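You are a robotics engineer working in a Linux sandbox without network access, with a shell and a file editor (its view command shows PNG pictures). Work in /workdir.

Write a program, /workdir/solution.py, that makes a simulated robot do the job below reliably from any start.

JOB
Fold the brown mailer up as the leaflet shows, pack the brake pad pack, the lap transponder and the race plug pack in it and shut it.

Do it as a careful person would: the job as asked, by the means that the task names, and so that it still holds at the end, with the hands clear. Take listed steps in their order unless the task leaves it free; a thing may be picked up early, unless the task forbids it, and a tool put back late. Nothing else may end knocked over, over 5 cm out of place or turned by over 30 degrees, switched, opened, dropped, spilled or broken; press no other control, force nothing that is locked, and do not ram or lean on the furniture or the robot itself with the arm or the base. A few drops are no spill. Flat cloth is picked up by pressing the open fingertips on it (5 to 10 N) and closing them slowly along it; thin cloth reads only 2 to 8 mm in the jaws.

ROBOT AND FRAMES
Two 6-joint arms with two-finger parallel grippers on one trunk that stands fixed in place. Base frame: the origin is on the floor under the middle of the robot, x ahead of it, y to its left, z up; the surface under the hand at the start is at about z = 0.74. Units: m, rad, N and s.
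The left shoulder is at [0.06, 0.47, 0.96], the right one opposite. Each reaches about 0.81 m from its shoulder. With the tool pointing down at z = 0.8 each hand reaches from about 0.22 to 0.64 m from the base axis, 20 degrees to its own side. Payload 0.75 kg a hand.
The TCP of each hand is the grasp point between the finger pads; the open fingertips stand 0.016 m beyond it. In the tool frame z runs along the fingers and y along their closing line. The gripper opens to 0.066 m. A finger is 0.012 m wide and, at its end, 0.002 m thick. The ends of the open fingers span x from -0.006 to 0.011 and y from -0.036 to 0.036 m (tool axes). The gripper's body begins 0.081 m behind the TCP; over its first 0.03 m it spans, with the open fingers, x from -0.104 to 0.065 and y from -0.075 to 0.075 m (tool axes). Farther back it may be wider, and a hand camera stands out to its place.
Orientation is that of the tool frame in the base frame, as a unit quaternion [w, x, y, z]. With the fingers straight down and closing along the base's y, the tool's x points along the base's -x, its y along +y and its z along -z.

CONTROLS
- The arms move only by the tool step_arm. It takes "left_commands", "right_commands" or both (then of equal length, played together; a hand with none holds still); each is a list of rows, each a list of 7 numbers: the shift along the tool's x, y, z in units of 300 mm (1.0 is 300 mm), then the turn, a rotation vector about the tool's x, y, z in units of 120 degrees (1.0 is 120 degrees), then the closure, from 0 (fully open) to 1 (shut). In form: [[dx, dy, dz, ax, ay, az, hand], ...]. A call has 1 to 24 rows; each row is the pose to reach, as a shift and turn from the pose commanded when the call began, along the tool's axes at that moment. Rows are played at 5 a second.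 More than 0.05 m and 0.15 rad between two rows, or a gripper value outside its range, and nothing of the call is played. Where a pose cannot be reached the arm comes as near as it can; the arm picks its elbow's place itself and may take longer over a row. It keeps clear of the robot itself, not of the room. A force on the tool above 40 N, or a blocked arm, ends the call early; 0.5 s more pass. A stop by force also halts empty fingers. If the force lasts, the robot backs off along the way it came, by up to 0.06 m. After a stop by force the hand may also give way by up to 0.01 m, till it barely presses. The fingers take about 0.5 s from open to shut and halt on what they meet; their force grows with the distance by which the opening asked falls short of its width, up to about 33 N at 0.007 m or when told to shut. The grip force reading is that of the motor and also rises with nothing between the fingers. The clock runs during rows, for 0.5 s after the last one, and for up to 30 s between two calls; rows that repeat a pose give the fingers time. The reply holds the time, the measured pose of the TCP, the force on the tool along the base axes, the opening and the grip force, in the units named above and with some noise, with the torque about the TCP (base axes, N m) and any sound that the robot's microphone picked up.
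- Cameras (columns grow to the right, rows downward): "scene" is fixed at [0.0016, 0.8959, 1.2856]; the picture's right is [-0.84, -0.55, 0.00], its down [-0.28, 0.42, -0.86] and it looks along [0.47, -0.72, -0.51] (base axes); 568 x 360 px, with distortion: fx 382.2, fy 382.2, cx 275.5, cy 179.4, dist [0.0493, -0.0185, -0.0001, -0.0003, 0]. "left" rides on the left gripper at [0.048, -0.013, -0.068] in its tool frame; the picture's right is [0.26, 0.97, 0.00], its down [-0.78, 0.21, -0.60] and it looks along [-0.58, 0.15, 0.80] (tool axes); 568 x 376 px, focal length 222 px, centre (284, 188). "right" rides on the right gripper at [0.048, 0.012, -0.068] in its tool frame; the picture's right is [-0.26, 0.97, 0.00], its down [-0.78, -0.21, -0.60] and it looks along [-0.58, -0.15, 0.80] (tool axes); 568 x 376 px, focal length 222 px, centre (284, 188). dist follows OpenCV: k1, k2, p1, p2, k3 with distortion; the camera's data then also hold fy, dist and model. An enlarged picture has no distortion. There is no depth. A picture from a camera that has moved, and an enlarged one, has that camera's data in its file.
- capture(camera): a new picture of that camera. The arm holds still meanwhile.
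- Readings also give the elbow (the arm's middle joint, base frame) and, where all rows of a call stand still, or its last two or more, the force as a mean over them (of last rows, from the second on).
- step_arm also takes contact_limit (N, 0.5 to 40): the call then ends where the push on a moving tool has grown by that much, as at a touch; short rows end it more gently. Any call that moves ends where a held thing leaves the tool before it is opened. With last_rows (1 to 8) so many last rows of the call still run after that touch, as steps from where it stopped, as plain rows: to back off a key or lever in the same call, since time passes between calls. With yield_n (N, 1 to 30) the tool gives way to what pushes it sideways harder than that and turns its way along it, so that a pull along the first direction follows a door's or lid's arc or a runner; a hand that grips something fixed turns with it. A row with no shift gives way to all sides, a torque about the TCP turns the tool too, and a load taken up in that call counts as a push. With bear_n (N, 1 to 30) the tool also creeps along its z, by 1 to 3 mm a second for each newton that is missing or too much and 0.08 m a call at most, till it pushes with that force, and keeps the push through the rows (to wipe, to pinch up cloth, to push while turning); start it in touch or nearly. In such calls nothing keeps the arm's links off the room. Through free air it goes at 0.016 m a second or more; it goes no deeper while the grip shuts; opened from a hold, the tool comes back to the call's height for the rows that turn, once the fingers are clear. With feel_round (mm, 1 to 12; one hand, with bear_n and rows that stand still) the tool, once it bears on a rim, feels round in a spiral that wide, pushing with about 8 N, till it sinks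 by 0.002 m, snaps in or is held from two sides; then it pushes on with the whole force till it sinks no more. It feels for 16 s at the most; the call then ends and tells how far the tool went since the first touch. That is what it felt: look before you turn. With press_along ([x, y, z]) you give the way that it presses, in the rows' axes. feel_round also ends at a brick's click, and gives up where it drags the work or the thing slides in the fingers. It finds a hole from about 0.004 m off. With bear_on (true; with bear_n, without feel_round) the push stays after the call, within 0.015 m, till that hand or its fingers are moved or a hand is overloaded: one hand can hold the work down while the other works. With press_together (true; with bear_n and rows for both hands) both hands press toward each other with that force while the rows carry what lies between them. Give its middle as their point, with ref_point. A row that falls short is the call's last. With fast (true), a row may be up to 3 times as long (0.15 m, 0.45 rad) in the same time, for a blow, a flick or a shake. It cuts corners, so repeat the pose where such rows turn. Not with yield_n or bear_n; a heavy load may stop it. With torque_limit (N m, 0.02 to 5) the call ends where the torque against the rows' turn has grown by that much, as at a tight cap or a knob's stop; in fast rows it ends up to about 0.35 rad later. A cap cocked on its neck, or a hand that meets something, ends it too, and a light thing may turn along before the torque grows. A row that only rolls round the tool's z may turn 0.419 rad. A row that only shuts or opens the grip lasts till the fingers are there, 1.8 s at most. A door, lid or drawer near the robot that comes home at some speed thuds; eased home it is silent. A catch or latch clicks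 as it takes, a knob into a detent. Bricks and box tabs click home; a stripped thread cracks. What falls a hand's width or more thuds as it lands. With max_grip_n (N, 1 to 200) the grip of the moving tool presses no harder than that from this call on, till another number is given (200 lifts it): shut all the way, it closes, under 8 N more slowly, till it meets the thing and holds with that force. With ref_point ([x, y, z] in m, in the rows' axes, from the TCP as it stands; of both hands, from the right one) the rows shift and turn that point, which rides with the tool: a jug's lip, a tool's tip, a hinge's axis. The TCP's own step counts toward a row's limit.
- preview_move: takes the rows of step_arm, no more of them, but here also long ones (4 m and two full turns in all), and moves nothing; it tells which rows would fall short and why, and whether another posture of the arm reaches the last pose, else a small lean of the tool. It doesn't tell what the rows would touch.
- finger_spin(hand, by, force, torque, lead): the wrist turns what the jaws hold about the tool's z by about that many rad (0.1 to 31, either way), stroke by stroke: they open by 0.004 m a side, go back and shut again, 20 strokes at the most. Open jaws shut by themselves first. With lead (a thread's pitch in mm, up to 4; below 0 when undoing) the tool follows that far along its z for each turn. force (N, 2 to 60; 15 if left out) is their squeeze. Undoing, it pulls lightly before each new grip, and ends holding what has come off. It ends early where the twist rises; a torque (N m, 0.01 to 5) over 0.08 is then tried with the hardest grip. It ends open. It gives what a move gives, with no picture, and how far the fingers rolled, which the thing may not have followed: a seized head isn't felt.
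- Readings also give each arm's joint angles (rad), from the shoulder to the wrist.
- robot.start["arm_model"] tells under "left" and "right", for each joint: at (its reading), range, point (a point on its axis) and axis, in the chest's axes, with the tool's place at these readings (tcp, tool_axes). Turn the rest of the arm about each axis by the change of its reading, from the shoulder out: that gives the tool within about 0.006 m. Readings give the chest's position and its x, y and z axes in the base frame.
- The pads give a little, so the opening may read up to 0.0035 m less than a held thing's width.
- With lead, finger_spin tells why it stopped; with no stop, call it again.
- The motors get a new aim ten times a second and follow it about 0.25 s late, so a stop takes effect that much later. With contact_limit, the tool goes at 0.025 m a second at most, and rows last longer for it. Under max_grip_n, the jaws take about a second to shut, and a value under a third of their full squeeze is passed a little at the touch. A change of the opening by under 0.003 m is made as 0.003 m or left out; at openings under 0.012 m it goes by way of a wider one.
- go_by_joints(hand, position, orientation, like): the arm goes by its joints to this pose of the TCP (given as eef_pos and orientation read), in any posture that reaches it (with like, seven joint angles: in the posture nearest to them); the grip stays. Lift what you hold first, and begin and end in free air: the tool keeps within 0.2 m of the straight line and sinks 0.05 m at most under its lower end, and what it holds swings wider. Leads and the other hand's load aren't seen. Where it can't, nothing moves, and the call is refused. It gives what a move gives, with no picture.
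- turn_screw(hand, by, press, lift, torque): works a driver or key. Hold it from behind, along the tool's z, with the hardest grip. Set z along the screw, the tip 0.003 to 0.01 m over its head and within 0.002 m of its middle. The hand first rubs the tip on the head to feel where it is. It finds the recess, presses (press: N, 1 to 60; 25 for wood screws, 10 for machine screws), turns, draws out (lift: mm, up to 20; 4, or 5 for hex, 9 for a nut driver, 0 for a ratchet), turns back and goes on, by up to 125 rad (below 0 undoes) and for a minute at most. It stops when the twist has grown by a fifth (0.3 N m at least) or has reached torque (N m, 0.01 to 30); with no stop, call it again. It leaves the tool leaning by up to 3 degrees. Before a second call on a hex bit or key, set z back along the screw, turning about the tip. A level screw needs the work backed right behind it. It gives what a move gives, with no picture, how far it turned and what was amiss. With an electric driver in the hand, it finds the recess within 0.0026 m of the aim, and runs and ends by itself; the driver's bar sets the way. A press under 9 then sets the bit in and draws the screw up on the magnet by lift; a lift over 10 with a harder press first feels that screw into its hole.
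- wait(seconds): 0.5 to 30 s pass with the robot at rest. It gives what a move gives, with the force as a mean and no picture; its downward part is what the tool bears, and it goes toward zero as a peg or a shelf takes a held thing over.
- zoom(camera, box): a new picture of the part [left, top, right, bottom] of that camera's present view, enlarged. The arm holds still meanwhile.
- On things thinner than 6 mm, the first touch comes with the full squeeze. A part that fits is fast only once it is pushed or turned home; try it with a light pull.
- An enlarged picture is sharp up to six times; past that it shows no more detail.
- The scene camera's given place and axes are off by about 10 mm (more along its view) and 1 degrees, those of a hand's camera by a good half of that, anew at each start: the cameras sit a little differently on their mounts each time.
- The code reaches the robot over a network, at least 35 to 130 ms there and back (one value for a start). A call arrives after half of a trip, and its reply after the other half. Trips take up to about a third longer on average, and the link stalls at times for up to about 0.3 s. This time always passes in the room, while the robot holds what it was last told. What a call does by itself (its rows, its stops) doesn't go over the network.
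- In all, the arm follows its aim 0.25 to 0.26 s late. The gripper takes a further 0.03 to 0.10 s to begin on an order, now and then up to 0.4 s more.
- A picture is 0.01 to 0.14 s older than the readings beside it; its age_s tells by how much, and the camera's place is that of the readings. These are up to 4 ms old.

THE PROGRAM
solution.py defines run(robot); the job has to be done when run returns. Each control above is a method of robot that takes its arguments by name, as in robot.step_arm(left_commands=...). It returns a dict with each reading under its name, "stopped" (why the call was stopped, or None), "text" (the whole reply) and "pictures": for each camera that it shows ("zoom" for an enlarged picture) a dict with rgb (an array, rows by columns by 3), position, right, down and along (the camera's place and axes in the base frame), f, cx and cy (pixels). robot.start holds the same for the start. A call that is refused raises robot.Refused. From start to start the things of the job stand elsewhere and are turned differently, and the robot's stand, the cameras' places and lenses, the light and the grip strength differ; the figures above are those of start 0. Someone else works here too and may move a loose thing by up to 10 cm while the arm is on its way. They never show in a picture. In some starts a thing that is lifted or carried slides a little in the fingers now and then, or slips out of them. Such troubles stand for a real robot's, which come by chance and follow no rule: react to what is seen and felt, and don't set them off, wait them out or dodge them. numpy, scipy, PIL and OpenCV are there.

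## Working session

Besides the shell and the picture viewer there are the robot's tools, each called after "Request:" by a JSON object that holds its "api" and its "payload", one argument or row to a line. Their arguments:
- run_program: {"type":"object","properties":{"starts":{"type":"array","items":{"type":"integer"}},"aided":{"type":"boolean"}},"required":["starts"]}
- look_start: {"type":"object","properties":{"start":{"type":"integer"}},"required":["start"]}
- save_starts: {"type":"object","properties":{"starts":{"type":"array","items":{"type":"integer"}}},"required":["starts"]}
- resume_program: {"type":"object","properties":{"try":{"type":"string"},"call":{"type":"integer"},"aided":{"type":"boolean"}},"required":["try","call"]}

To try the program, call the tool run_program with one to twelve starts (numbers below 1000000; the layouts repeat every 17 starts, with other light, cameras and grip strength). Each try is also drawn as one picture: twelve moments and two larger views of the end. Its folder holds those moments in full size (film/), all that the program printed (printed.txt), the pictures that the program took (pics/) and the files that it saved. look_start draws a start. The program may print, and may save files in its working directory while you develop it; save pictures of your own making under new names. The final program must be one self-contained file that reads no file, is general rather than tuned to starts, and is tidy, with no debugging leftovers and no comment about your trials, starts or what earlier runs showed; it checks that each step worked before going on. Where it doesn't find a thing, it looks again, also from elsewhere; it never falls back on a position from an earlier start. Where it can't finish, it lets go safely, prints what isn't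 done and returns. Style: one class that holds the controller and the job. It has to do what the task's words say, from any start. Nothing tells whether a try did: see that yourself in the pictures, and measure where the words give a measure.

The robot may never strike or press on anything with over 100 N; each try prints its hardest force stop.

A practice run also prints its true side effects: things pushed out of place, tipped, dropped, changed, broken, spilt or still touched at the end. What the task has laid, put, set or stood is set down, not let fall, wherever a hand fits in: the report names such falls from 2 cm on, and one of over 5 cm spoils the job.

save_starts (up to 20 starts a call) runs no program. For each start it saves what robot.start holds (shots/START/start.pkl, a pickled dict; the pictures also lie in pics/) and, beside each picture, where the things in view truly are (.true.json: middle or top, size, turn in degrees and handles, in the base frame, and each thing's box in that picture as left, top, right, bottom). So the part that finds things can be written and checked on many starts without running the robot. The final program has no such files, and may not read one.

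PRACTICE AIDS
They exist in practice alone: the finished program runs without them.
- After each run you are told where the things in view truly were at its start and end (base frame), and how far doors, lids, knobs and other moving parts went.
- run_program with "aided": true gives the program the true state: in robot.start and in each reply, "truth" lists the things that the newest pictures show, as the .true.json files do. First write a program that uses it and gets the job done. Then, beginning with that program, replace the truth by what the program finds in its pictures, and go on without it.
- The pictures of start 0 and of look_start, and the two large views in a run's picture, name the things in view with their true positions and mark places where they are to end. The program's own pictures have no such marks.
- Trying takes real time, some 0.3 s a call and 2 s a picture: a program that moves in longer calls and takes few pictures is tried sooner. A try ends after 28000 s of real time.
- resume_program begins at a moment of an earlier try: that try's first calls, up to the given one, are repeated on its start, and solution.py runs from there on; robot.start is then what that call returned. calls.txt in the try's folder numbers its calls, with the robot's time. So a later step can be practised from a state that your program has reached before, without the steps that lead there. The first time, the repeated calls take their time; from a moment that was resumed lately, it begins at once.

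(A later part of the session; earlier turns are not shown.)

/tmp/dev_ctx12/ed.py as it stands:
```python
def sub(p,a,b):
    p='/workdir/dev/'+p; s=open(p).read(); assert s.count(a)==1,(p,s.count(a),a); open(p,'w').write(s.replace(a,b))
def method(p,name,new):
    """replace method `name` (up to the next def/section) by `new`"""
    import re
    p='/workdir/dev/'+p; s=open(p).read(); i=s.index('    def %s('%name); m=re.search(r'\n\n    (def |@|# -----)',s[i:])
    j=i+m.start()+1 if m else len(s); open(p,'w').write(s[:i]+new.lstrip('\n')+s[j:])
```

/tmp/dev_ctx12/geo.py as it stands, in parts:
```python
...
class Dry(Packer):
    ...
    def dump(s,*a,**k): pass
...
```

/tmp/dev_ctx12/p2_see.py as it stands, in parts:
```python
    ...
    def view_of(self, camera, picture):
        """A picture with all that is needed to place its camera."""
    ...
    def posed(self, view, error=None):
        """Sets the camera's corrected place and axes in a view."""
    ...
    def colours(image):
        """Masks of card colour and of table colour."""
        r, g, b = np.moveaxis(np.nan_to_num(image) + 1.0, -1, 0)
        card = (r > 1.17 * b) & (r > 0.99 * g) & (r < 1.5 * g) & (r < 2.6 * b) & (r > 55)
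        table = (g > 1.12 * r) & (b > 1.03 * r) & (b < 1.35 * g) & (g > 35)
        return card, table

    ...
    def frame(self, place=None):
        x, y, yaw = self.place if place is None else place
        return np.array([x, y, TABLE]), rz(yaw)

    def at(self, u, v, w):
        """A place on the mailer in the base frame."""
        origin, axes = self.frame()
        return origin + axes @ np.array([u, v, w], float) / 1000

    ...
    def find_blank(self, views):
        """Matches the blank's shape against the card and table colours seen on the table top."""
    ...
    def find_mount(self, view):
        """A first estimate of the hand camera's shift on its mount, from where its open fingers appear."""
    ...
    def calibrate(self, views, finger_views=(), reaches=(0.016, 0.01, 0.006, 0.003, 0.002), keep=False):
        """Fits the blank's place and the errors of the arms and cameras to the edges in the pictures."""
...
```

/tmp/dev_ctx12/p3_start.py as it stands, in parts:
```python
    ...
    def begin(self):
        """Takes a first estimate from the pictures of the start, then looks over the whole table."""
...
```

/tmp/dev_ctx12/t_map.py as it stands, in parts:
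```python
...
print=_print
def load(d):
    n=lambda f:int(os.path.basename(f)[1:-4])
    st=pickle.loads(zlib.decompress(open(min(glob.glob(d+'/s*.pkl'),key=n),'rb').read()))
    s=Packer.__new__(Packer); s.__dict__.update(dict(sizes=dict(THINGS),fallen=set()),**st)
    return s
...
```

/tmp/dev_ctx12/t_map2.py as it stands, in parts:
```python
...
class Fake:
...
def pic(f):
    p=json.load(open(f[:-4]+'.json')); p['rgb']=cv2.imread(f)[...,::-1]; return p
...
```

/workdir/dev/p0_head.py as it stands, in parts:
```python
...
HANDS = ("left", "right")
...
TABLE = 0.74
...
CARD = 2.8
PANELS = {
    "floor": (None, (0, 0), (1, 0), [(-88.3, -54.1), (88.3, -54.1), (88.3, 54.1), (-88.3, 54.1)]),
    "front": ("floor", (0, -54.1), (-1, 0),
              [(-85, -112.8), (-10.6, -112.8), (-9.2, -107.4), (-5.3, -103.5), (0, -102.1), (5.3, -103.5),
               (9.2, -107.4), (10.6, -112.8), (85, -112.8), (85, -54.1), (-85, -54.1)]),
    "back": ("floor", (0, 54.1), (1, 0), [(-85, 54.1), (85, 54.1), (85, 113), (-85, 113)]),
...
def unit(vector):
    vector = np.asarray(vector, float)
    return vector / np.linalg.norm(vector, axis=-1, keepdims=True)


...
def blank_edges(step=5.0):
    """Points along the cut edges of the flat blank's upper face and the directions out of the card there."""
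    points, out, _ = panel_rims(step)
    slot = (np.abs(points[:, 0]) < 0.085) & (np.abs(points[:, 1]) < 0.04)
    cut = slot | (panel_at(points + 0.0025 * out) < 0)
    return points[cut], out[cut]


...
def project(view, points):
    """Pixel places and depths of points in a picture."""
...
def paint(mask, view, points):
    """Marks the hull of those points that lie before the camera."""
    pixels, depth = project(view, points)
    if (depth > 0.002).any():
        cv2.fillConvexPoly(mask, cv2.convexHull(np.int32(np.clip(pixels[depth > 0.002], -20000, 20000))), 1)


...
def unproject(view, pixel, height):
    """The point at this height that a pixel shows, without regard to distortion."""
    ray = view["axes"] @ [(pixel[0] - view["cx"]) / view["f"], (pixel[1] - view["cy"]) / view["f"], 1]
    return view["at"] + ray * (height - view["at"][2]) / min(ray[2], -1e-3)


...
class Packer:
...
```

View /workdir/runs/076_start3017/film.png

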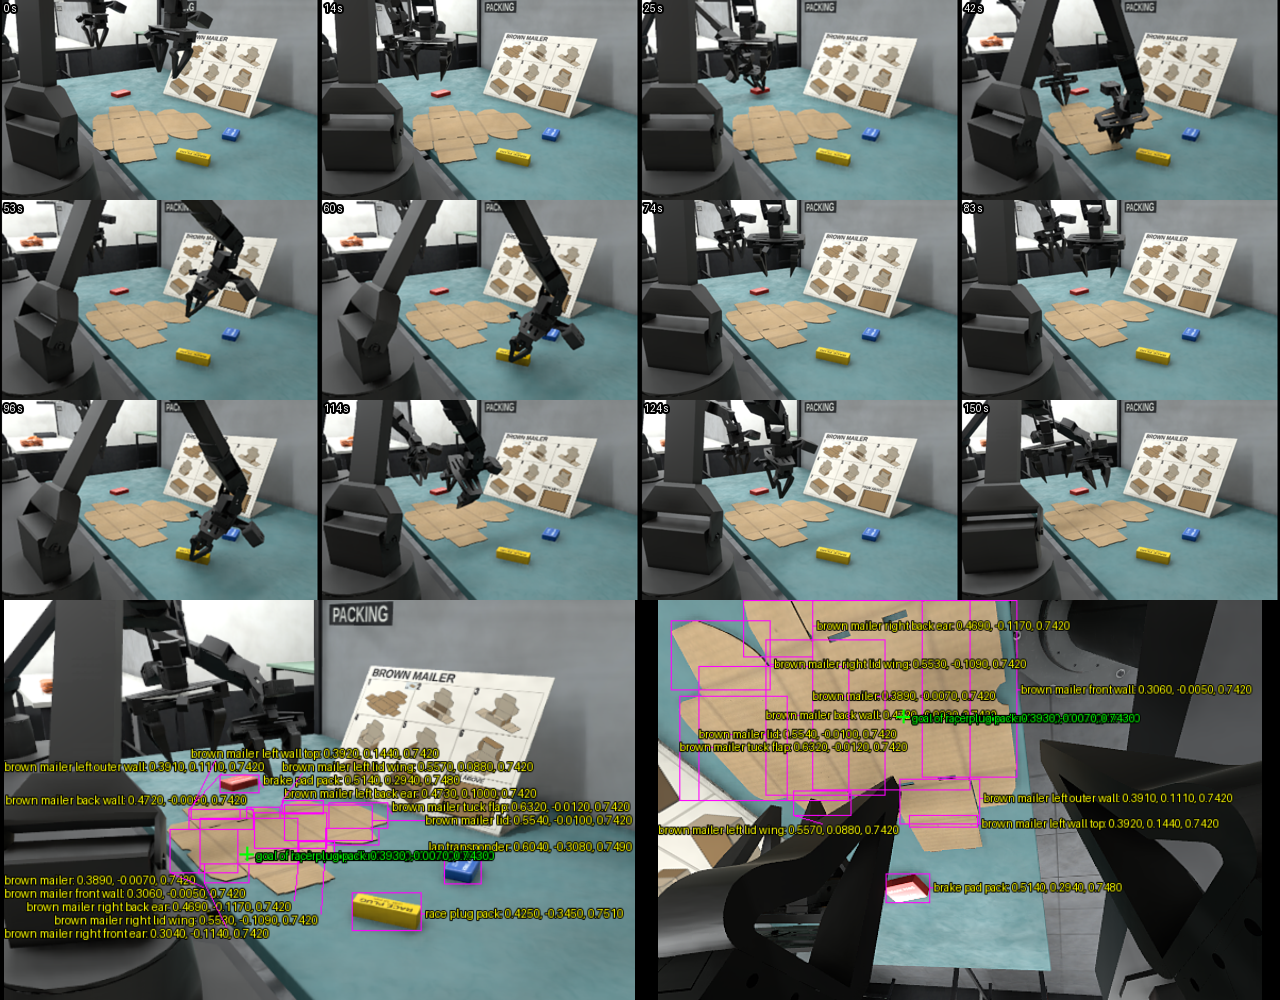

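```bash
cd /workdir && cat dev/p2_see.py; sed -n 1,120p dev/p3_start.py; ls dev; cat dev/t_map2.py
```

```text
    # ---------------------------------------------------------------- the cameras

    def view_of(self, camera, picture):
        """A picture with all that is needed to place its camera."""
        view = {k: picture[k] for k in ("f", "fy", "cx", "cy", "dist") if k in picture}
        axes = Rotation.from_matrix(np.c_[picture["right"], picture["down"], picture["along"]]).as_matrix()
        image = cv2.GaussianBlur(picture["rgb"].astype(np.float32), (0, 0), 0.6)
        if camera not in self.balance:
            table = self.colours(image)[1]
            tint = np.median(image[table], 0) if table.sum() > 2000 else TABLE_TINT
            self.balance[camera] = np.float32(TABLE_TINT / tint * tint[1])
        view.update(camera=camera, given=(np.array(picture["position"]), axes), image=image * self.balance[camera])
        if camera in HANDS:
            tool = axes @ Rotation.from_matrix(MOUNT[camera][1]).as_matrix().T
            read = view["given"][0] - tool @ MOUNT[camera][0], tool
            q = solve_joints(camera, *read, self.joints(camera))
            view.update(q=q, torque=weight_torque(camera, q), read=read, gap=self.reading[camera + "_gripper_width"])
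        return self.posed(view)

    def posed(self, view, error=None):
        """Sets the camera's corrected place and axes in a view."""
        camera, (at, axes) = view["camera"], view["given"]
        if camera == "scene":
            e = self.scene_error if error is None else error
            view.update(at=at + e[:3], axes=turn(e[3:]) @ axes)
            return view
        e = self.error[camera] if error is None else error
        tcp, tool = self.true_tool(camera, view["q"], e, view["torque"])
        read_tcp, read_tool = view["read"]
        view.update(at=tcp + tool @ (read_tool.T @ (at - read_tcp) + e[9:12]),
                    axes=tool @ turn(e[12:15]) @ read_tool.T @ axes, tool=(tcp, tool))
        return view

    def look(self, camera, box=None):
        if box is None:
            reply = self.robot.capture(camera=camera)
        else:
            reply = self.robot.zoom(camera=camera, box=[int(b) for b in box])
        self.seen = reply; self.replies = self.__dict__.get("replies", [])[-2:] + [reply]
        return self.view_of(camera, reply["pictures"][camera if box is None else "zoom"])

    @staticmethod
    def colours(image):
        """Masks of card colour and of table colour."""
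        r, g, b = np.moveaxis(np.nan_to_num(image) + 1.0, -1, 0)
        card = (r > 1.17 * b) & (r > 0.99 * g) & (r < 1.5 * g) & (r < 2.6 * b) & (r > 55)
        table = (g > 1.12 * r) & (b > 1.03 * r) & (b < 1.35 * g) & (g > 35)
        return card, table

    # ---------------------------------------------------------------- the mailer's frame

    def frame(self, place=None):
        x, y, yaw = self.place if place is None else place
        return np.array([x, y, TABLE]), rz(yaw)

    def at(self, u, v, w):
        """A place on the mailer in the base frame."""
        origin, axes = self.frame()
        return origin + axes @ np.array([u, v, w], float) / 1000

    def local(self, point):
        origin, axes = self.frame()
        return (point - origin) @ axes * 1000

    # ---------------------------------------------------------------- finding the flat blank

    def find_blank(self, views):
        """Matches the blank's shape against the card and table colours seen on the table top."""
        cell = 0.005
        xs, ys = np.arange(-0.2, 1.1, cell), np.arange(-0.8, 0.8, cell)
        grid = np.stack([*np.meshgrid(xs, ys, indexing="ij"), np.full((len(xs), len(ys)), TABLE)], -1)
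        evidence = np.zeros(grid.shape[:2], np.float32)
        for view in views:
            pixels, depth = project(view, grid)
            card, table = self.colours(sample(view["image"], pixels))
            evidence += (card * 1.0 - table) * (depth > 0.05)
        evidence = np.clip(evidence, -1, 1)
        best = (-np.inf, None)
        for yaw in np.radians(np.arange(0, 360, 3)):
            shape = np.zeros((125, 125), np.uint8)
            for _, _, _, outline in PANELS.values():
                corners = np.array(outline) @ rz(yaw)[:2, :2].T / (1000 * cell) + 62
                cv2.fillPoly(shape, [np.round(corners[:, ::-1] * 16).astype(np.int32)], 1, shift=4)
            template = 2.0 * shape - cv2.dilate(shape, np.ones((11, 11), np.uint8))
            score = cv2.matchTemplate(evidence, template.astype(np.float32), cv2.TM_CCORR) / np.abs(template).sum()
            i, j = np.unravel_index(score.argmax(), score.shape)
            if score[i, j] > best[0]:
                best = (score[i, j], np.array([xs[i + 62], ys[j + 62], wrap(yaw)]))
        return best

    def finger_mask(self, view, margin=0.003, hands=None):
        """Where fingers lie in a picture: the camera's own, or those of the hands that took these other pictures."""
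        mask = np.zeros(view["image"].shape[:2], np.uint8)
        for hand in hands or [view][:view["camera"] in HANDS]:
            tcp, tool = hand["tool"]
            for side in (-1, 1):
                finger = np.array([(x + np.sign(x) * margin, side * (hand["gap"] / 2 + y + d * margin), z)
                                   for z, xs, ys in ((0.016 + margin, (-0.003, 0.008), (0, 0.002)),
                                                     (-0.035, (-0.02, 0.022), (0.005, 0.026)),
                                                     (-0.06, (-0.025, 0.028), (0.007, 0.028)))
                                   for x in xs for y, d in zip(ys, (-1, 1))])
                paint(mask, view, tcp + finger @ tool.T)
        return mask > 0

    def scan(self, view, points, normals, reach):
        """Image profiles across model edges: the offsets along them, their pixels and colours, and their directions."""
        pixels, depth = project(view, points)
        along = project(view, points + 1e-4 * normals[1])[0] - pixels
        across = unit(np.c_[along[:, 1], -along[:, 0]] + 1e-12)
        scale = ((project(view, points + 1e-4 * normals[0])[0] - pixels) * across).sum(1) / 1e-4
        across *= np.sign(scale)[:, None]
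        width = np.clip(reach * view["f"] / np.maximum(depth, 0.02), 1.5, 45)
        span = np.ceil(np.percentile(width[depth > 0.02], 90) if (depth > 0.02).any() else 2)
        offsets = np.arange(-span - 3, span + 3.1, 0.5)
        profile = sample(view["image"], pixels[:, None] + offsets[None, :, None] * across[:, None])
        return offsets, pixels, profile, across, width, (depth > 0.02) & (np.abs(scale) * depth / view["f"] > 0.2)

    @staticmethod
    def peaks(strength, offsets, width):
        """The offset of the strongest edge in each profile, to a part of a pixel, and its strength."""
        strength = np.nan_to_num(strength)
        rows = np.arange(len(strength))
        best = np.clip((strength * (np.abs(offsets) <= width[:, None])).argmax(1), 1, len(offsets) - 2)
        a, b, c = strength[rows, best - 1], strength[rows, best], strength[rows, best + 1]
        shift = np.clip(0.5 * (a - c) / np.minimum(a - 2 * b + c, -1e-6), -1, 1)
        return offsets[best] + 0.5 * shift, np.where((b >= a) & (b >= c), b, 0)

    def match_blank(self, view, edges, reach):
        """Finds the flat blank's edges near where the model puts them."""
        origin, axes = self.frame()
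        out = edges[1] @ axes.T
        offsets, pixels, profile, across, width, usable = self.scan(
            view, origin + edges[0] @ axes.T, (out, np.cross([0, 0, 1], out)), reach)
        red = profile[..., 0]
        card = self.colours(profile[:, 1:-11])[0] & ~self.colours(profile[:, 9:-3])[0] | \
            self.colours(profile[:, 1:-11])[0] & (red[:, 9:-3] < 0.7 * red[:, 1:-11])
        shift, strength = self.peaks(card * (red[:, 5:-7] - red[:, 7:-5]) / (red[:, 1:-11] + 10), offsets[6:-6], width)
        found = pixels + across * shift[:, None]
        usable &= (strength > 0.06) & ~(sample(self.finger_mask(view).astype(np.float32), found) != 0)
        return np.flatnonzero(usable), found[usable], across[usable]

    def finger_edges(self, gap):
        """Points on the fingertips' outlines in the tool frame, with the directions along them and out of them."""
        points, along, out = [], [], []
        for side in (-1, 1):
            near, far = np.array([0.008, gap / 2 - 0.0001, 0.016]), np.array([-0.002, gap / 2 - 0.0001, 0.016])
            for a, d, away in ((near + [0.0004, 0.0028, -0.002], [0.0051, 0.0116, -0.026], [1, 0.3, 0.3]),
                               (far + [-0.0007, 0.0002, -0.002], [-0.0099, 0.0028, -0.028], [0, -1, 0]),
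                               (near - [0.0015, 0, 0], [-0.007, 0, 0], [0, -1, 0.3])):
                for s in np.linspace(0, 1, 10):
                    points.append((a + s * np.array(d)) * [1, side, 1])
                    along.append(unit(d) * [1, side, 1])
                    out.append(unit(away) * [1, side, 1])
        return np.array(points), np.array(along), np.array(out)

    def match_fingers(self, view, reach):
        tcp, tool = view["tool"]
        points, along, out = self.finger_edges(view["gap"])
        offsets, pixels, profile, across, width, usable = self.scan(
            view, tcp + points @ tool.T, (out @ tool.T, along @ tool.T), reach)
        light = profile[..., 1]
        dark = light[:, :-12] < 0.62 * light[:, 12:]
        shift, strength = self.peaks(dark * (light[:, 7:-5] - light[:, 5:-7]), offsets[6:-6], width)
        usable &= strength > 6
        return points[usable], (pixels + across * shift[:, None])[usable], across[usable]

    def find_mount(self, view):
        """A first estimate of the hand camera's shift on its mount, from where its open fingers appear."""
        hand = view["camera"]
        light = np.log(view["image"][..., 1] + 12)
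        tcp, tool = view["tool"]
        points, along, out = self.finger_edges(view["gap"])
        world = tcp + points @ tool.T
        pixels = project(view, world)[0]
        tangent = project(view, world + 1e-4 * along @ tool.T)[0] - pixels
        across = unit(np.c_[tangent[:, 1], -tangent[:, 0]])
        across *= np.sign(((project(view, world + 1e-4 * out @ tool.T)[0] - pixels) * across).sum(1))[:, None]
        best = np.zeros(3)
        for step, count, width in ((0.0015, 11, 3.0), (0.0005, 4, 1.5)):
            steps = np.arange(-count, count + 1) * step
            shifts = best + np.stack(np.meshgrid(steps, steps, steps), -1).reshape(-1, 3)
            pixels = project(view, world[None] - (shifts @ tool.T)[:, None])[0]
            width *= view["f"] / 222
            contrast = np.nan_to_num(sample(light, pixels + width * across) - sample(light, pixels - width * across))
            best = shifts[np.clip(contrast, -0.5, 0.7).sum(1).argmax()]
        self.error[hand][9:12] += best

    def calibrate(self, views, finger_views=(), reaches=(0.016, 0.01, 0.006, 0.003, 0.002), keep=False):
        """Fits the blank's place and the errors of the arms and cameras to the edges in the pictures."""
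        edges = blank_edges()
        mean, information = self.belief
        part = {"left": slice(3, 21), "right": slice(21, 39), "scene": slice(39, 45)}
        x = np.r_[self.place, self.error["left"], self.error["right"], self.scene_error]
        for reach in reaches:
            matches = [(v, False, self.match_blank(self.posed(v), edges, reach)) for v in views]
            matches += [(v, True, self.match_fingers(self.posed(v), min(reach / 4, 0.002))) for v in finger_views]

            def miss(values, view, fingers, match):
                self.posed(view, values[part[view["camera"]]])
                origin, axes = view["tool"] if fingers else self.frame(values[:3])
                points = origin + (match[0] if fingers else edges[0][match[0]]) @ axes.T
                return ((project(view, points)[0] - match[1]) * match[2]).sum(1)

            for _ in range(4):
                normal, gradient = information.copy(), information @ (x - mean)
                for view, fingers, match in matches:
                    if len(match[0]) < 8:
                        continue
                    free = np.r_[0:3, part[view["camera"]]]
                    r = miss(x, view, fingers, match)
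                    slope = np.array([miss(x + 1e-5 * np.eye(45)[k], view, fingers, match) - r for k in free]).T / 1e-5
                    noise = max(0.5, reach * 250)
                    weight = 1 / (1 + (r / noise) ** 2) / (noise ** 2 * max(len(r) / 25, 1))
                    normal[np.ix_(free, free)] += slope.T @ (slope * weight[:, None])
                    gradient[free] += slope.T @ (r * weight)
                x = x - np.linalg.solve(normal, gradient)
            self.place, self.scene_error = x[:3].copy(), x[39:].copy()
            self.error = {h: x[part[h]].copy() for h in HANDS}
        if keep:
            # The errors change with posture, so a later fit relies on this one only in part.
            learnt = normal - normal[:, :3] @ np.linalg.solve(normal[:3, :3], normal[:3])
            self.belief = x, 0.75 * information + 0.25 * learnt
        self.goal = {h: self.tip(h) for h in HANDS}
        return [(len(m[0]), float(np.median(np.abs(miss(x, v, f, m)))) if len(m[0]) else np.inf) for v, f, m in matches]


    # ---------------------------------------------------------------- getting ready

    def look_round(self, poses):
        """Pictures of both hand cameras from several arm postures, and close ones of the fingers."""
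        views, fingers = [], []
        for k, (x, y, z, towards, tilt, roll) in enumerate(poses):
            axes = {h: lean(SIDE[h] * towards, tilt, SIDE[h] * roll) for h in HANDS}
            self.play(free=True, **{h: self.line(h, [x, -SIDE[h] * y, z], axes[h], FULL_OPEN) for h in HANDS})
            views += [self.look(h) for h in HANDS]
            if k == 2:
                fingers = [self.look(h, [164, 105, 404, 264]) for h in HANDS]
        return views + [self.look("scene")], fingers

    def survey(self, poses):
        """Finds the flat blank and calibrates the arms and cameras on it."""
        for _ in range(3):
            views, fingers = self.look_round(poses)
            before = self.belief, self.error, self.scene_error
            score, self.place = self.find_blank(views[-5:])
            fits = self.calibrate(views, fingers, keep=True)
            print("survey %.2f" % score, " ".join("%d/%.2f" % f for f in fits))
            self.keep("survey", views)
            if score > 0.4 and sum(count > 40 and miss > 1.2 for count, miss in fits[:len(views)]) < 2:
                return views
            self.belief, self.error, self.scene_error = before
        raise Stuck("the flat mailer was not found")

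    def begin(self):
        """Takes a first estimate from the pictures of the start, then looks over the whole table."""
        pictures = self.robot.start["pictures"]
        views = [self.view_of(camera, pictures[camera]) for camera in ("scene", *HANDS)]
        self.overview = views[0]
        for view in views[1:]:
            self.find_mount(view)
            self.posed(view)
        score, self.place = self.find_blank(views)
        if score > 0.4:
            self.calibrate(views, views[1:])
        for hand in sorted(HANDS, key=lambda h: -SIDE[h] * self.tip(h)[0][1]):
            self.jump(hand, [0.33, -SIDE[hand] * 0.3, 0.98], lean(0, 0))
        views = self.survey(WIDE_LOOKS)
        for name in THINGS:
            self.locate(name, views)
        self.map_table(views)

    def map_table(self, views):
        """Finds the table's rim, and how far each of its cells is from that rim or anything on it, and from the leaflet."""
        table, paper, close = np.zeros((3, *GRID.shape[:2]))
        for view in views:
            pixels, depth = project(view, GRID)
            colour = np.nan_to_num(sample(view["image"], pixels)) * (depth > 0.05)[..., None]
            # Seen at a low angle, the table may shine and lose its colour, so steep views count most.
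            seen, weight = self.colours(colour)[1], colour.any(-1) * unit(view["at"] - GRID)[..., 2] ** 3
            table += seen * weight * (0.5 if view["camera"] == "scene" else 1)
            if seen.any() and view["camera"] in HANDS:
                white = colour.min(-1) > np.maximum(np.median(colour[seen][:, 1]), 0.8 * colour.max(-1))
                paper += (white & ~seen) * weight
                close += (seen - 0.5) * weight * (sample(np.float32(self.finger_mask(view)), pixels) == 0)
        free = np.uint8(table > paper)
        shapes = [placed(self.place, np.array(panel[3]) / 1000) for panel in PANELS.values()]
        for shape in shapes + [corners(THINGS[name], place)[:, :2] for name, place in self.things.items()]:
            cells = cv2.convexHull(np.int32(np.round((shape - GRID[0, 0, :2]) / CELL)[:, ::-1]))
            cv2.polylines(cv2.fillConvexPoly(free, cells, 1), [cells], True, 1, 2)
        free = cv2.morphologyEx(free, cv2.MORPH_CLOSE, np.ones((3, 3), np.uint8))
        _, labels, stats, _ = cv2.connectedComponentsWithStats(1 - free)
        free[stats[labels, cv2.CC_STAT_AREA] < 200] = 1
        top = np.uint8((close > 0) & (GRID[..., 0] > PLATFORM[0]))
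        rim = cv2.convexHull(cv2.findNonZero(cv2.morphologyEx(top, cv2.MORPH_OPEN, np.ones((9, 9), np.uint8))))
        self.table_rim = np.float32(GRID[rim[:, 0, 1], rim[:, 0, 0], :2])
        self.table_room = cv2.distanceTransform(free & cv2.fillConvexPoly(np.zeros_like(free), rim, 1), cv2.DIST_L2, 5) * CELL
        self.leaflet_room = cv2.distanceTransform(free | (GRID[..., 0] < 0.48), cv2.DIST_L2, 5) * CELL

    def choose_bench(self):
        """The place nearest to the bench where the flat blank is clear of the leaflet and leaves room for a finger in front."""
        rim = blank_edges(10.0)[0]

        def cost(place):
            on_leaflet = np.maximum(0.013 - room(self.leaflet_room, placed(place, rim)), 0).sum()
            off_table = max(0.012 - cv2.pointPolygonTest(self.table_rim, placed(place, [0, -0.113]), True), 0)
            return np.abs(place - BENCH) @ [1, 0.5, 0.12] + 30 * on_leaflet + 3 * off_table

        changes = product(np.arange(-2, 6) * 0.005, np.arange(-3, 4) * 0.011, np.radians(np.arange(-21, 22, 3)))
        return min((BENCH + change for change in changes), key=cost)

    def way_to(self, goal):
        """Places along which the mailer can slide to a goal, drawn back as far as the leaflet needs."""
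        rim, middle = blank_edges(10.0)[0], BLANK_MIDDLE
        if self.angles["back"] > 60:
            rim, middle = rim[np.abs(rim[:, 1]) < 0.06], np.zeros(2)
        ends = np.array([placed(self.place, middle), placed(goal, middle)])
        yaws = self.place[2] + np.linspace(0, wrap(goal[2] - self.place[2]), 30)
        direct = np.array([[*placed(np.r_[centre, yaw], -middle), yaw] for centre, yaw in zip(np.linspace(*ends, 30), yaws)])
        needed = min(0.012, *(room(self.leaflet_room, placed(place, rim)).min() - 0.001 for place in direct[[0, -1]]))
        back = next((back for back in np.arange(0, 0.06, 0.005)
                     if all(room(self.leaflet_room, placed(p - [back, 0, 0], rim)).min() >= needed for p in direct)), 0.03)
        way = np.vstack([direct[0], direct - [back, 0, 0], direct[-1]])
        length = np.r_[0, np.cumsum(np.linalg.norm(np.diff(way, axis=0) * [1, 1, 0.2], axis=1) + 1e-9)]
        steps = np.linspace(0, length[-1], int(length[-1] / 0.007) + 3)
        return np.array([np.interp(steps, length, column) for column in way.T]).T

    def press_tracks(self, way):
        """The tracks of points on the mailer that the hands, or at need one hand, can press on over the first part of a way."""
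        points = PRESS_POINTS if self.angles["back"] < 60 else np.array([(-0.18, 0), (0.18, 0)])
        tracks = np.array([placed(place, points) for place in way])
        usable, ahead = {}, tracks[..., 0] + 0.025 * unit(np.gradient(tracks, axis=0) + 1e-9)[..., 0]
        for hand in HANDS:
            wrist = np.linalg.norm(tracks - [0, SIDE[hand] * 0.1] - SHOULDER[hand][:2], axis=2)
            clear = np.minimum(room(self.table_room, tracks), room(self.leaflet_room, tracks) - 0.04).reshape(wrist.shape)
            usable[hand] = (wrist > 0.2) & (wrist < 0.565) & (tracks[..., 0] > 0.268) & (ahead > 0.258) & (clear > 0.012)
        apart = tracks[:, :, None, 1] - tracks[:, None, :, 1]
        lasting = np.cumprod(usable["left"][:, :, None] & usable["right"][:, None] & (apart > 0.17), 0)
        worth = lasting.sum(0) + (lasting * np.minimum(apart, 0.36)).mean(0)
        left, right = np.unravel_index(worth.argmax(), worth.shape)
        count = lasting[:, left, right].sum()
        if count >= min(4, len(way)):
            return {"left": tracks[:count, left], "right": tracks[:count, right]}
        for point, hand in product(np.linalg.norm(points - BLANK_MIDDLE, axis=1).argsort(), HANDS):
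            if usable[hand][:9, point].all():
                return {hand: tracks[:9, point]}
ba0.py
base0.py
base1.py
build.py
cal0.py
col0.py
dry.py
e1.py
e10.py
e11.py
e12.py
e13.py
e14.py
e15.py
e16.py
e2.py
e3.py
e4.py
e5.py
e6.py
e7.py
e8.py
e9.py
ed.py
f1.py
f2.py
f3.py
final.py
fing0.py
g1.py
g2.py
g3.py
g4.py
g5.py
g6.py
g7.py
g8.py
g9.py
geo.py
h1.py
h2.py
h3.py
h4.py
id0.py
id1.py
keep.sh
kin.py
leaf0.py
lib.py
lint.py
obs.py
old
opt.py
ov.py
p0_head.py
p1_arm.py
p2_see.py
p3_a_observe.py
p3_start.py
p4_moves.py
p5_things.py
p6_fold.py
p7_job.py
p9_dev.py
pics.py
range.py
t_items.py
t_map.py
t_map2.py
t_notice.py
t_obs.py
t_regrasp.py
t_slide.py
t_slide2.py
t_things.py
v_things.py
vis0.py
"""rebuild the first survey of runs from their pictures (cached in data/survey), redo map_table and choose_bench"""
import sys,json
sys.path.insert(0,'/workdir/dev')
from t_map import *
cv2.setNumThreads(1)
REF=load('/workdir/data/071_1019').reading
class Fake:
    start=dict(REF,left_gripper_width=.066,right_gripper_width=.066); n=0
def pic(f):
    p=json.load(open(f[:-4]+'.json')); p['rgb']=cv2.imread(f)[...,::-1]; return p
def survey(run):
    c='/workdir/data/survey/%s.pkl'%os.path.basename(run)
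    if not os.path.exists(c):
        fs=sorted(glob.glob(run+'/pics/*.png'))[:16]; s=Packer(Fake()); cam=lambda f:f[:-4].split('_')[-1]
        V=[s.view_of(cam(f),pic(f)) for f in fs[:3]]
        for v in V[:2]: s.find_mount(v); s.posed(v)
        sc,s.place=s.find_blank(V)
        if sc>.4: s.calibrate(V,V[:2])
        V=[s.view_of(cam(f),pic(f)) for f in fs[3:] if cam(f)!='zoom']; F=[s.view_of(h,pic(f)) for h,f in zip(HANDS,[f for f in fs if cam(f)=='zoom'])]
        sc,s.place=s.find_blank(V[-5:]); s.calibrate(V,F,keep=True)
        fits={n:s.best_sight(n,V) for n in THINGS}
        for v in V: v['image']=np.clip(v['image'],0,255).round().astype('u1')
        pickle.dump((V,s.place,fits),open(c,'wb'))
    V,place,fits=pickle.load(open(c,'rb')); s=Packer(Fake()); s.place=place; s.things={n:f[1] for n,f in fits.items()}
    for v in V: v['image']=v['image'].astype('f4')
    return s,V,fits
def one(run):
    s,V,fits=survey(run); s.map_table(V); im,b=draw(s,run.split('start')[1])
    e=[0.3-cv2.pointPolygonTest(s.table_rim,(0.3,y),True) for y in (.25,0,-.25)]
    return int(run.split('start')[1]),im,'%s e%s f%.2f'%(((b-BENCH)*[1000,1000,57.3]).round().astype(int),(np.array(e)*1000).round().astype(int),min(f[0] for f in fits.values()))
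if __name__=='__main__':
    os.makedirs('/workdir/data/survey',exist_ok=True)
    from multiprocessing import Pool
    runs=[r for n in sys.argv[1:] for r in glob.glob('/workdir/runs/%s_*'%n) if os.path.exists(r+'/pics/000_left.png') or os.path.exists('/workdir/data/survey/%s.pkl'%os.path.basename(r))]
    R=sorted(Pool(2).map(one,runs),key=lambda r:(r[0]%17,r[0]))
    for L in range(17): print(L,' | '.join('%d %s'%(r[0],r[2]) for r in R if r[0]%17==L))
    I=[cv2.resize(r[1],None,fx=.5,fy=.5,interpolation=cv2.INTER_AREA) for r in R]; I+=[I[0]*0]*(-len(I)%7); cv2.imwrite('/tmp/a.png',np.vstack([np.hstack(I[k:k+7]) for k in range(0,len(I),7)]))
```

```bash
cd /workdir && cat dev/t_map.py | head -30; for f in data/0[67]*/log.txt; do grep -h "^survey" $f | awk -v n=$(basename $(dirname $f)) '{printf "%s ", $(NF-2)} END{print n}'; done | grep / | sort -n | head -24 | tr '\n' ';'; ls runs/*/pics/000_scene.png | wc -l; ls runs/076_start3017/pics | head -36 | grep png | tr '\n' ' '; ls shots | wc -l; df -h /workdir | tail -1; nproc
cat > /tmp/t1.py <<'E'
import sys; sys.path.insert(0,'/workdir/dev')
from t_map2 import *
run='/workdir/runs/076_start3017'
fs=sorted(glob.glob(run+'/pics/*.png'))[:16]; s=Packer(Fake()); cam=lambda f:f[:-4].split('_')[-1]
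V=[s.view_of(cam(f),pic(f)) for f in fs[:3]]
for v in V[:2]: s.find_mount(v); s.posed(v)
def ov(v):
    s.posed(v); im=np.clip(v['image'],0,255).astype('u1')[...,::-1].copy(); o,a=s.frame()
    for p in project(v,o+blank_edges()[0]@a.T)[0]: cv2.circle(im,tuple(np.int32(p).tolist()),1,(0,0,255),-1)
    return cv2.resize(im,(568,376))
sc,s.place=s.find_blank(V); print(sc,s.place); A=np.hstack([ov(v) for v in V])
print(s.calibrate(V,V[:2]),s.scene_error,s.place); B=np.hstack([ov(v) for v in V]); cv2.imwrite('/tmp/a.png',np.vstack([A,B]))
E
python3 /tmp/t1.py
```

```text
"""t_map.py DIR...: draw the stored table maps to /tmp/a.png"""
import sys,glob,pickle,zlib,os
src=''.join(open(f).read() for f in sorted(glob.glob('/workdir/dev/p[0-9]_*.py'))); exec(src)
print=_print
def load(d):
    n=lambda f:int(os.path.basename(f)[1:-4])
    st=pickle.loads(zlib.decompress(open(min(glob.glob(d+'/s*.pkl'),key=n),'rb').read()))
    s=Packer.__new__(Packer); s.__dict__.update(dict(sizes=dict(THINGS),fallen=set()),**st)
    return s
def draw(s,name):
    im=np.zeros((*GRID.shape[:2],3),'u1'); im[s.table_room>0]=(120,120,60); im[s.leaflet_room==0]=(255,255,255)
    px=lambda p:np.int32((p-GRID[0,0,:2])/CELL)[:,::-1]
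    cv2.polylines(im,[px(s.table_rim)],True,(0,255,0)); b=s.choose_bench()
    for p in PANELS.values(): cv2.polylines(im,[px(placed(b,np.array(p[3])/1000))],True,(0,140,255))
    im=im[::-1,::-1].copy(); cv2.putText(im,name,(3,205),0,.45,(0,255,255)); return im,b
if __name__=='__main__':
    I=[]
    for d in sys.argv[1:]:
        s=load(d); im,b=draw(s,d[-8:]); I.append(im); print(d,int(d.split('_')[1])%17,((b-BENCH)*[1000,1000,57.3]).round(0),'edge %.3f'%(0.3-cv2.pointPolygonTest(s.table_rim,(0.3,0),True)))
    I=I[:6]; I+=[I[0]*0]*(-len(I)%3); cv2.imwrite('/tmp/a.png',np.vstack([np.hstack(I[k:k+3]) for k in range(0,len(I),3)]))
29/0.25 15/0.28 076_3017;153/0.19 218/0.14 069_211;210/0.12 214/0.11 065_108;212/0.13 250/0.12 065_116;231/0.11 235/0.10 069_209;242/0.16 250/0.11 062_12;245/0.11 221/0.10 063_111;245/0.15 278/0.11 060_7;246/0.09 247/0.09 072_2048;252/0.13 242/0.13 062_6;257/0.10 226/0.11 065_107;258/0.09 311/0.09 072_2042;259/0.10 251/0.12 060_9;266/0.09 304/0.10 076_3011;266/0.10 309/0.12 069_206;267/0.09 284/0.08 065_117;267/0.09 285/0.09 286/0.09 284/0.09 063_117;268/0.10 236/0.12 060_13;268/0.13 298/0.11 076_3016;270/0.12 280/0.11 076_3015;272/0.10 298/0.09 060_2;273/0.15 289/0.12 063_109;275/0.13 273/0.13 076_3013;275/0.13 303/0.09 069_212;82
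000_left.png 000_right.png 000_scene.png 004_left.png 005_right.png 008_left.png 009_right.png 011_left.png 012_right.png 013_zoom.png 014_zoom.png 017_left.png 018_right.png 020_left.png 021_right.png 022_scene.png 026_left.png 035_left.png 17
/dev/vda        252G  9.3G   72G  12% /
2
0.6202492490587053 [ 0.375 -0.09  -1.885]
[(105, 0.1324453418359911), (143, 0.15213621920381792), (31, 0.37916655636671703), (60, 0.14178699422122082), (60, 0.07136301772145318)] [-0.0061  0.0157  0.0029  0.0191  0.0084 -0.0095] [ 0.3706 -0.0744 -1.8671]
```

View /tmp/a.png

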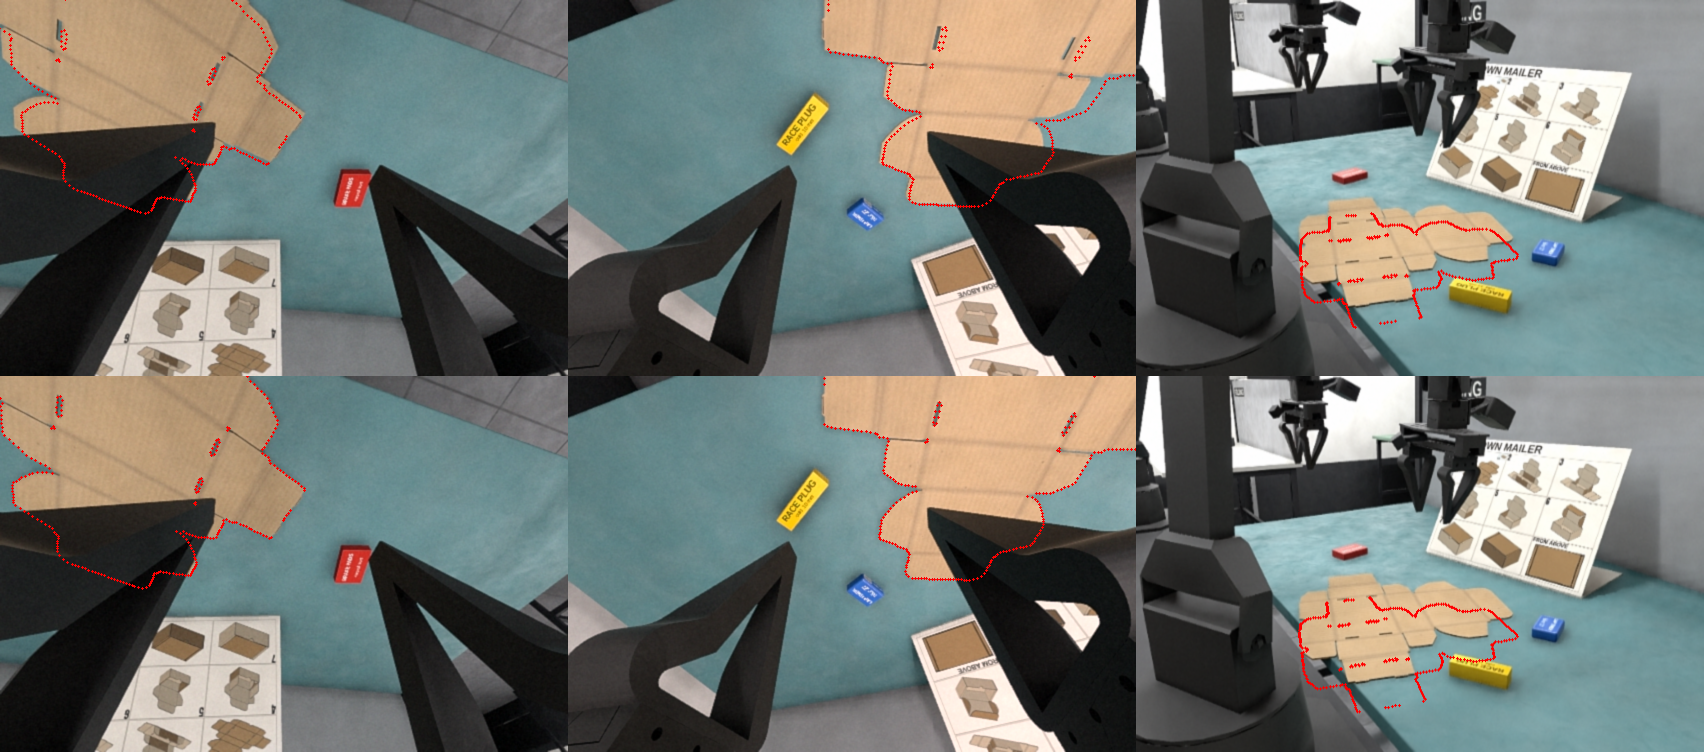

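```bash
cd /workdir && grep -n "^def paint" -A12 dev/p0_head.py; grep -n "^def unproject" -A12 dev/p0_head.py; python3 - <<'E'
exec(open('/workdir/dev/ed.py').read())
sub('p2_see.py','''    def calibrate(self, views,''','''    def aim_overview(self, view):
        """A first estimate of how the scene camera is turned, from where the blank's shape lies in its picture."""
        card, table = self.colours(view["image"])
        shape, reach, middle = np.zeros(card.shape, np.uint8), 60, self.at(0, 60, 0)
        for *_, outline in PANELS.values():
            paint(shape, self.posed(view), np.array([self.at(u, v, CARD) for u, v in outline]))
        template = 2.0 * shape - cv2.dilate(shape, np.ones((15, 15), np.uint8))
        score = cv2.matchTemplate(np.pad(np.float32(card * 1.0 - table), reach), np.float32(template), cv2.TM_CCORR)
        seen = unproject(view, project(view, middle)[0] + cv2.minMaxLoc(score)[3] - reach, TABLE)
        self.scene_error = self.scene_error + np.r_[0, 0, 0, np.cross(unit(seen - view["at"]), unit(middle - view["at"]))]

    def calibrate(self, views,''')
sub('p3_start.py','''            fits = self.calibrate(views, fingers, keep=True)
''','''            self.aim_overview(views[-1])
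            fits = self.calibrate(views, fingers, keep=True)
''')
sub('p3_start.py','''            self.calibrate(views, views[1:])
''','''            self.aim_overview(views[0])
            self.calibrate(views, views[1:])
''')
E
cat > dev/t_cal.py <<'E'
"""t_cal.py SCALE RUNS: redo begin + first survey from stored pictures with the true errors scaled up (through a wrong prior)"""
import sys,time; sys.path.insert(0,'/workdir/dev')
import t_map
from t_map2 import *
t_map.print=lambda *a,**k:None
class Done(Exception): pass
def go(run,x0=None):
    fs=sorted(glob.glob(run+'/pics/*.png'))[:16]; cam=lambda f:f[:-4].split('_')[-1]
    r=Fake(); r.start=dict(r.start,pictures={cam(f):pic(f) for f in fs[:3]}); s=Packer(r)
    if x0 is not None:
        s.belief=(x0.copy(),s.belief[1]); s.error=dict(left=x0[3:21].copy(),right=x0[21:39].copy()); s.scene_error=x0[39:].copy()
    s.jump=lambda *a:None; s.keep=lambda *a:None; s.n=0
    def look_round(p):
        s.n+=1
        return [s.view_of(cam(f),pic(f)) for f in fs[3:] if cam(f)!='zoom'],[s.view_of(h,pic(f)) for h,f in zip(HANDS,[f for f in fs if cam(f)=='zoom'])]
    def stop(*a): raise Done
    cal=s.calibrate
    def c(*a,**k): s.fits=cal(*a,**k); return s.fits
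    s.look_round=look_round; s.locate=stop; s.calibrate=c
    try: s.begin()
    except Done: pass
    except Stuck: s.n=9
    return np.r_[s.place,s.error['left'],s.error['right'],s.scene_error],[f[0] for f in s.fits],s.n
def one(a):
    run,k=a; c='/workdir/data/survey/x_%s.pkl'%os.path.basename(run)
    if not os.path.exists(c): pickle.dump(go(run),open(c,'wb'))
    x,n,_=pickle.load(open(c,'rb')); S=lambda n:(sum(n[0:10:2]),sum(n[1:10:2]),n[10])
    if k==0: return '%s %s scene %s wrist %s %s'%(run.split('start')[1],S(n),np.degrees(x[42:]).round(1),np.degrees(x[6:9]).round(1),np.degrees(x[24:27]).round(1))
    x0=np.zeros(45); rg=np.random.default_rng(int(run.split('start')[1]))
    for o in (3,21): x0[o:o+9]=(1-k)*x[o:o+9]
    d=rg.normal(size=3); x0[42:]=x[42:]+d/np.linalg.norm(d)*np.radians(2.2*k); x0[39:42]=x[39:42]+rg.normal(size=3)*.008*k
    y,m,tries=go(run,x0); e=(y-x)[:3]*[1000,1000,57.3]; e[2]=(e[2]+180)%360-180
    return '%s %s %s %s tries %d'%(run.split('start')[1],S(n),S(m),e.round(0),tries) if min(np.divide(S(m),S(n)))<.88 or tries>1 else ''
if __name__=='__main__':
    from multiprocessing import Pool
    runs={r.split('start')[1]:r for n in sys.argv[2:] for r in sorted(glob.glob('/workdir/runs/%s_*'%n)) if os.path.exists(r+'/pics/022_scene.png') and os.path.exists(r+'/pics/014_zoom.png')}
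    t=time.time(); R=Pool(2).map(one,[(r,float(sys.argv[1])) for r in runs.values()]); print('\n'.join(r for r in R if r)); print(len(R),'runs',round(time.time()-t),'s')
E
OMP_NUM_THREADS=1 timeout 570 python3 dev/t_cal.py 0 '07*' | tail -30
```

```text
272:def paint(mask, view, points):
273-    """Marks the hull of those points that lie before the camera."""
274-    pixels, depth = project(view, points)
275-    if (depth > 0.002).any():
276-        cv2.fillConvexPoly(mask, cv2.convexHull(np.int32(np.clip(pixels[depth > 0.002], -20000, 20000))), 1)
277-
278-
279-def sample(image, pixels):
280-    """Interpolated values of an image; NaN outside it."""
281-    where = [pixels[..., 1] - 0.5, pixels[..., 0] - 0.5]
282-    if image.ndim == 2:
283-        return map_coordinates(image, where, order=1, cval=np.nan)
284-    return np.stack([map_coordinates(image[..., k], where, order=1, cval=np.nan) for k in range(image.shape[2])], -1)
287:def unproject(view, pixel, height):
288-    """The point at this height that a pixel shows, without regard to distortion."""
289-    ray = view["axes"] @ [(pixel[0] - view["cx"]) / view["f"], (pixel[1] - view["cy"]) / view["f"], 1]
290-    return view["at"] + ray * (height - view["at"][2]) / min(ray[2], -1e-3)
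291-
292-
293-def covered(row_sums, pixels):
294-    """The sum of an image within the hull of some pixels, from its running row sums, and that hull's area."""
295-    hull = cv2.convexHull(pixels.astype(np.float32))[:, 0].astype(float)
296-    sides = np.roll(hull, -1, 0) - hull
297-    rim = hull[:, None] + sides[:, None] * (np.arange(30)[:, None] + 0.5) / 30
298-    sums = map_coordinates(row_sums, [rim[..., 1] + 0.5, rim[..., 0]], order=1, mode="nearest")
299-    return sums.mean(1) @ sides[:, 1], rim[..., 0].mean(1) @ sides[:, 1]
1012 (469, 514, 315) scene [ 0.3 -0.   0.1] wrist [0.1 0.5 4.7] [-1.9 -2.8 -0.9]
1013 (613, 616, 277) scene [ 1.  -0.7  0.7] wrist [ 0.6 -1.6  1. ] [-0.9 -1.2  2.8]
1014 (713, 634, 271) scene [-1.1 -1.4  0.7] wrist [ 1.5 -2.4  0.3] [-0.2 -1.2 -2.9]
1015 (640, 590, 220) scene [ 0.1 -0.9 -0.2] wrist [ 1.6 -2.4 -2.6] [ 0.9  0.5 -2.5]
1016 (539, 630, 273) scene [ 0.3 -0.2 -0.5] wrist [ 2.7  0.5 -2.7] [-1.   1.2  3.4]
1017 (601, 541, 256) scene [0.2 0.5 0.4] wrist [-1.1  0.1 -1.3] [ 2.3 -0.6 -0.6]
1018 (528, 740, 321) scene [ 0.9  0.3 -0.5] wrist [-0.6  0.9  2.6] [-4.7 -1.2 -1.9]
1019 (603, 644, 303) scene [0.8 0.  0.6] wrist [-1.3  0.8 -0.3] [2.2 0.7 1.7]
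1020 (818, 412, 312) scene [ 0.3 -0.4  1.2] wrist [2.9 1.4 2.4] [-1.4 -0.1 -4.3]
1021 (508, 695, 261) scene [-0.3  0.  -0.2] wrist [-3.5 -2.4  1.7] [0.1 0.2 3.1]
2042 (549, 524, 258) scene [ 0.5  0.  -0.1] wrist [-2.   0.5 -1.4] [ 0.5 -0.4  0.9]
2043 (489, 587, 320) scene [-0.7 -0.6  0.4] wrist [-0.5  0.5 -3.6] [ 3.5  1.3 -0.8]
2044 (568, 593, 303) scene [-0.1 -0.5 -1.2] wrist [ 1.1 -1.9  3.6] [-2.3 -0.6  0.9]
2045 (622, 639, 304) scene [ 1.5 -0.2 -0.1] wrist [0.  1.2 2.2] [ 0.6 -2.2  2.1]
2046 (419, 595, 327) scene [ 0.6 -0.7 -0.7] wrist [-1.  -0.3 -4.2] [ 1.6 -0.1 -1.1]
2047 (419, 558, 288) scene [-0.4 -0.2  0.2] wrist [ 1.6  0.3 -0.7] [ 2.6  1.7 -3.1]
2048 (557, 614, 246) scene [-0.1 -0.3  0.7] wrist [1.8 0.1 0. ] [ 2.9 -0.9 -0.9]
3009 (733, 441, 292) scene [-0.2  0.3 -0.5] wrist [3.  1.3 2.4] [-1.4 -0.1 -4.4]
3010 (515, 836, 289) scene [-0.5  0.7 -0.3] wrist [-3.4 -2.3  1.6] [0.1 0.2 3.1]
3011 (521, 549, 266) scene [-0.2  0.4  0.8] wrist [-2.   0.6 -1.3] [ 0.4 -0.5  1. ]
3012 (498, 508, 305) scene [0.3 0.3 0.6] wrist [-0.3  0.6 -3.7] [ 3.5  1.2 -1. ]
3013 (582, 673, 275) scene [0.1 0.4 1.1] wrist [ 1.2 -1.6  3.3] [-2.3 -0.7  0.8]
3014 (637, 645, 299) scene [ 0.9 -0.9  0.2] wrist [0.  1.2 2.2] [ 0.7 -2.2  2. ]
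3015 (435, 618, 270) scene [-0.8  0.4  0.4] wrist [-1.  -0.3 -4.2] [ 1.6 -0.2 -1.2]
3016 (414, 561, 268) scene [ 0.2  0.6 -0.5] wrist [ 1.6  0.3 -0.7] [ 2.6  1.6 -3.1]
3017 (517, 669, 309) scene [-1.   1.   0.2] wrist [ 1.7 -0.   0.2] [ 2.9 -0.7 -0.9]
26 runs 23 s
```

```bash
cd /workdir && export OMP_NUM_THREADS=1; for k in 1 1.6 2.2; do timeout 280 python3 dev/t_cal.py $k '07*' 069 | tail -14; done
```

```text
1015 (640, 590, 220) (27, 590, 219) [-0. -6. -0.] tries 1
35 runs 42 s
1015 (640, 590, 220) (30, 590, 220) [-5. -2. -0.] tries 1
1016 (539, 630, 273) (93, 80, 241) [ 33. -16.   4.] tries 1
1020 (818, 412, 312) (819, 44, 311) [-0.  3.  1.] tries 1
2046 (419, 595, 327) (356, 230, 217) [-7. -2. -1.] tries 1
3009 (733, 441, 292) (734, 272, 290) [1. 1. 0.] tries 1
3012 (498, 508, 305) (498, 47, 302) [ 6.  1. -0.] tries 1
204 (754, 378, 305) (66, 228, 78) [30. -9. -9.] tries 1
35 runs 33 s
3010 (515, 836, 289) (78, 772, 289) [ 8. 13.  1.] tries 1
3011 (521, 549, 266) (525, 547, 231) [-0. -2. -0.] tries 1
3012 (498, 508, 305) (300, 38, 86) [-24.  -0.  -7.] tries 1
3014 (637, 645, 299) (642, 102, 298) [-3. -6. -0.] tries 1
3015 (435, 618, 270) (286, 43, 79) [-30.  -5.  -7.] tries 1
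3016 (414, 561, 268) (118, 165, 224) [ 23. -16.   3.] tries 1
204 (754, 378, 305) (53, 66, 48) [ 60.  96. 125.] tries 1
205 (526, 874, 285) (272, 874, 285) [6. 3. 0.] tries 1
207 (561, 595, 303) (562, 594, 211) [-1. -1.  0.] tries 1
208 (600, 604, 303) (600, 602, 235) [ 2. -4. -0.] tries 1
209 (689, 626, 231) (690, 624, 85) [ 0. -1.  0.] tries 1
210 (480, 644, 285) (70, 645, 281) [-7.  4.  1.] tries 1
211 (417, 634, 153) (419, 407, 152) [-5.  1. -0.] tries 1
35 runs 31 s
```

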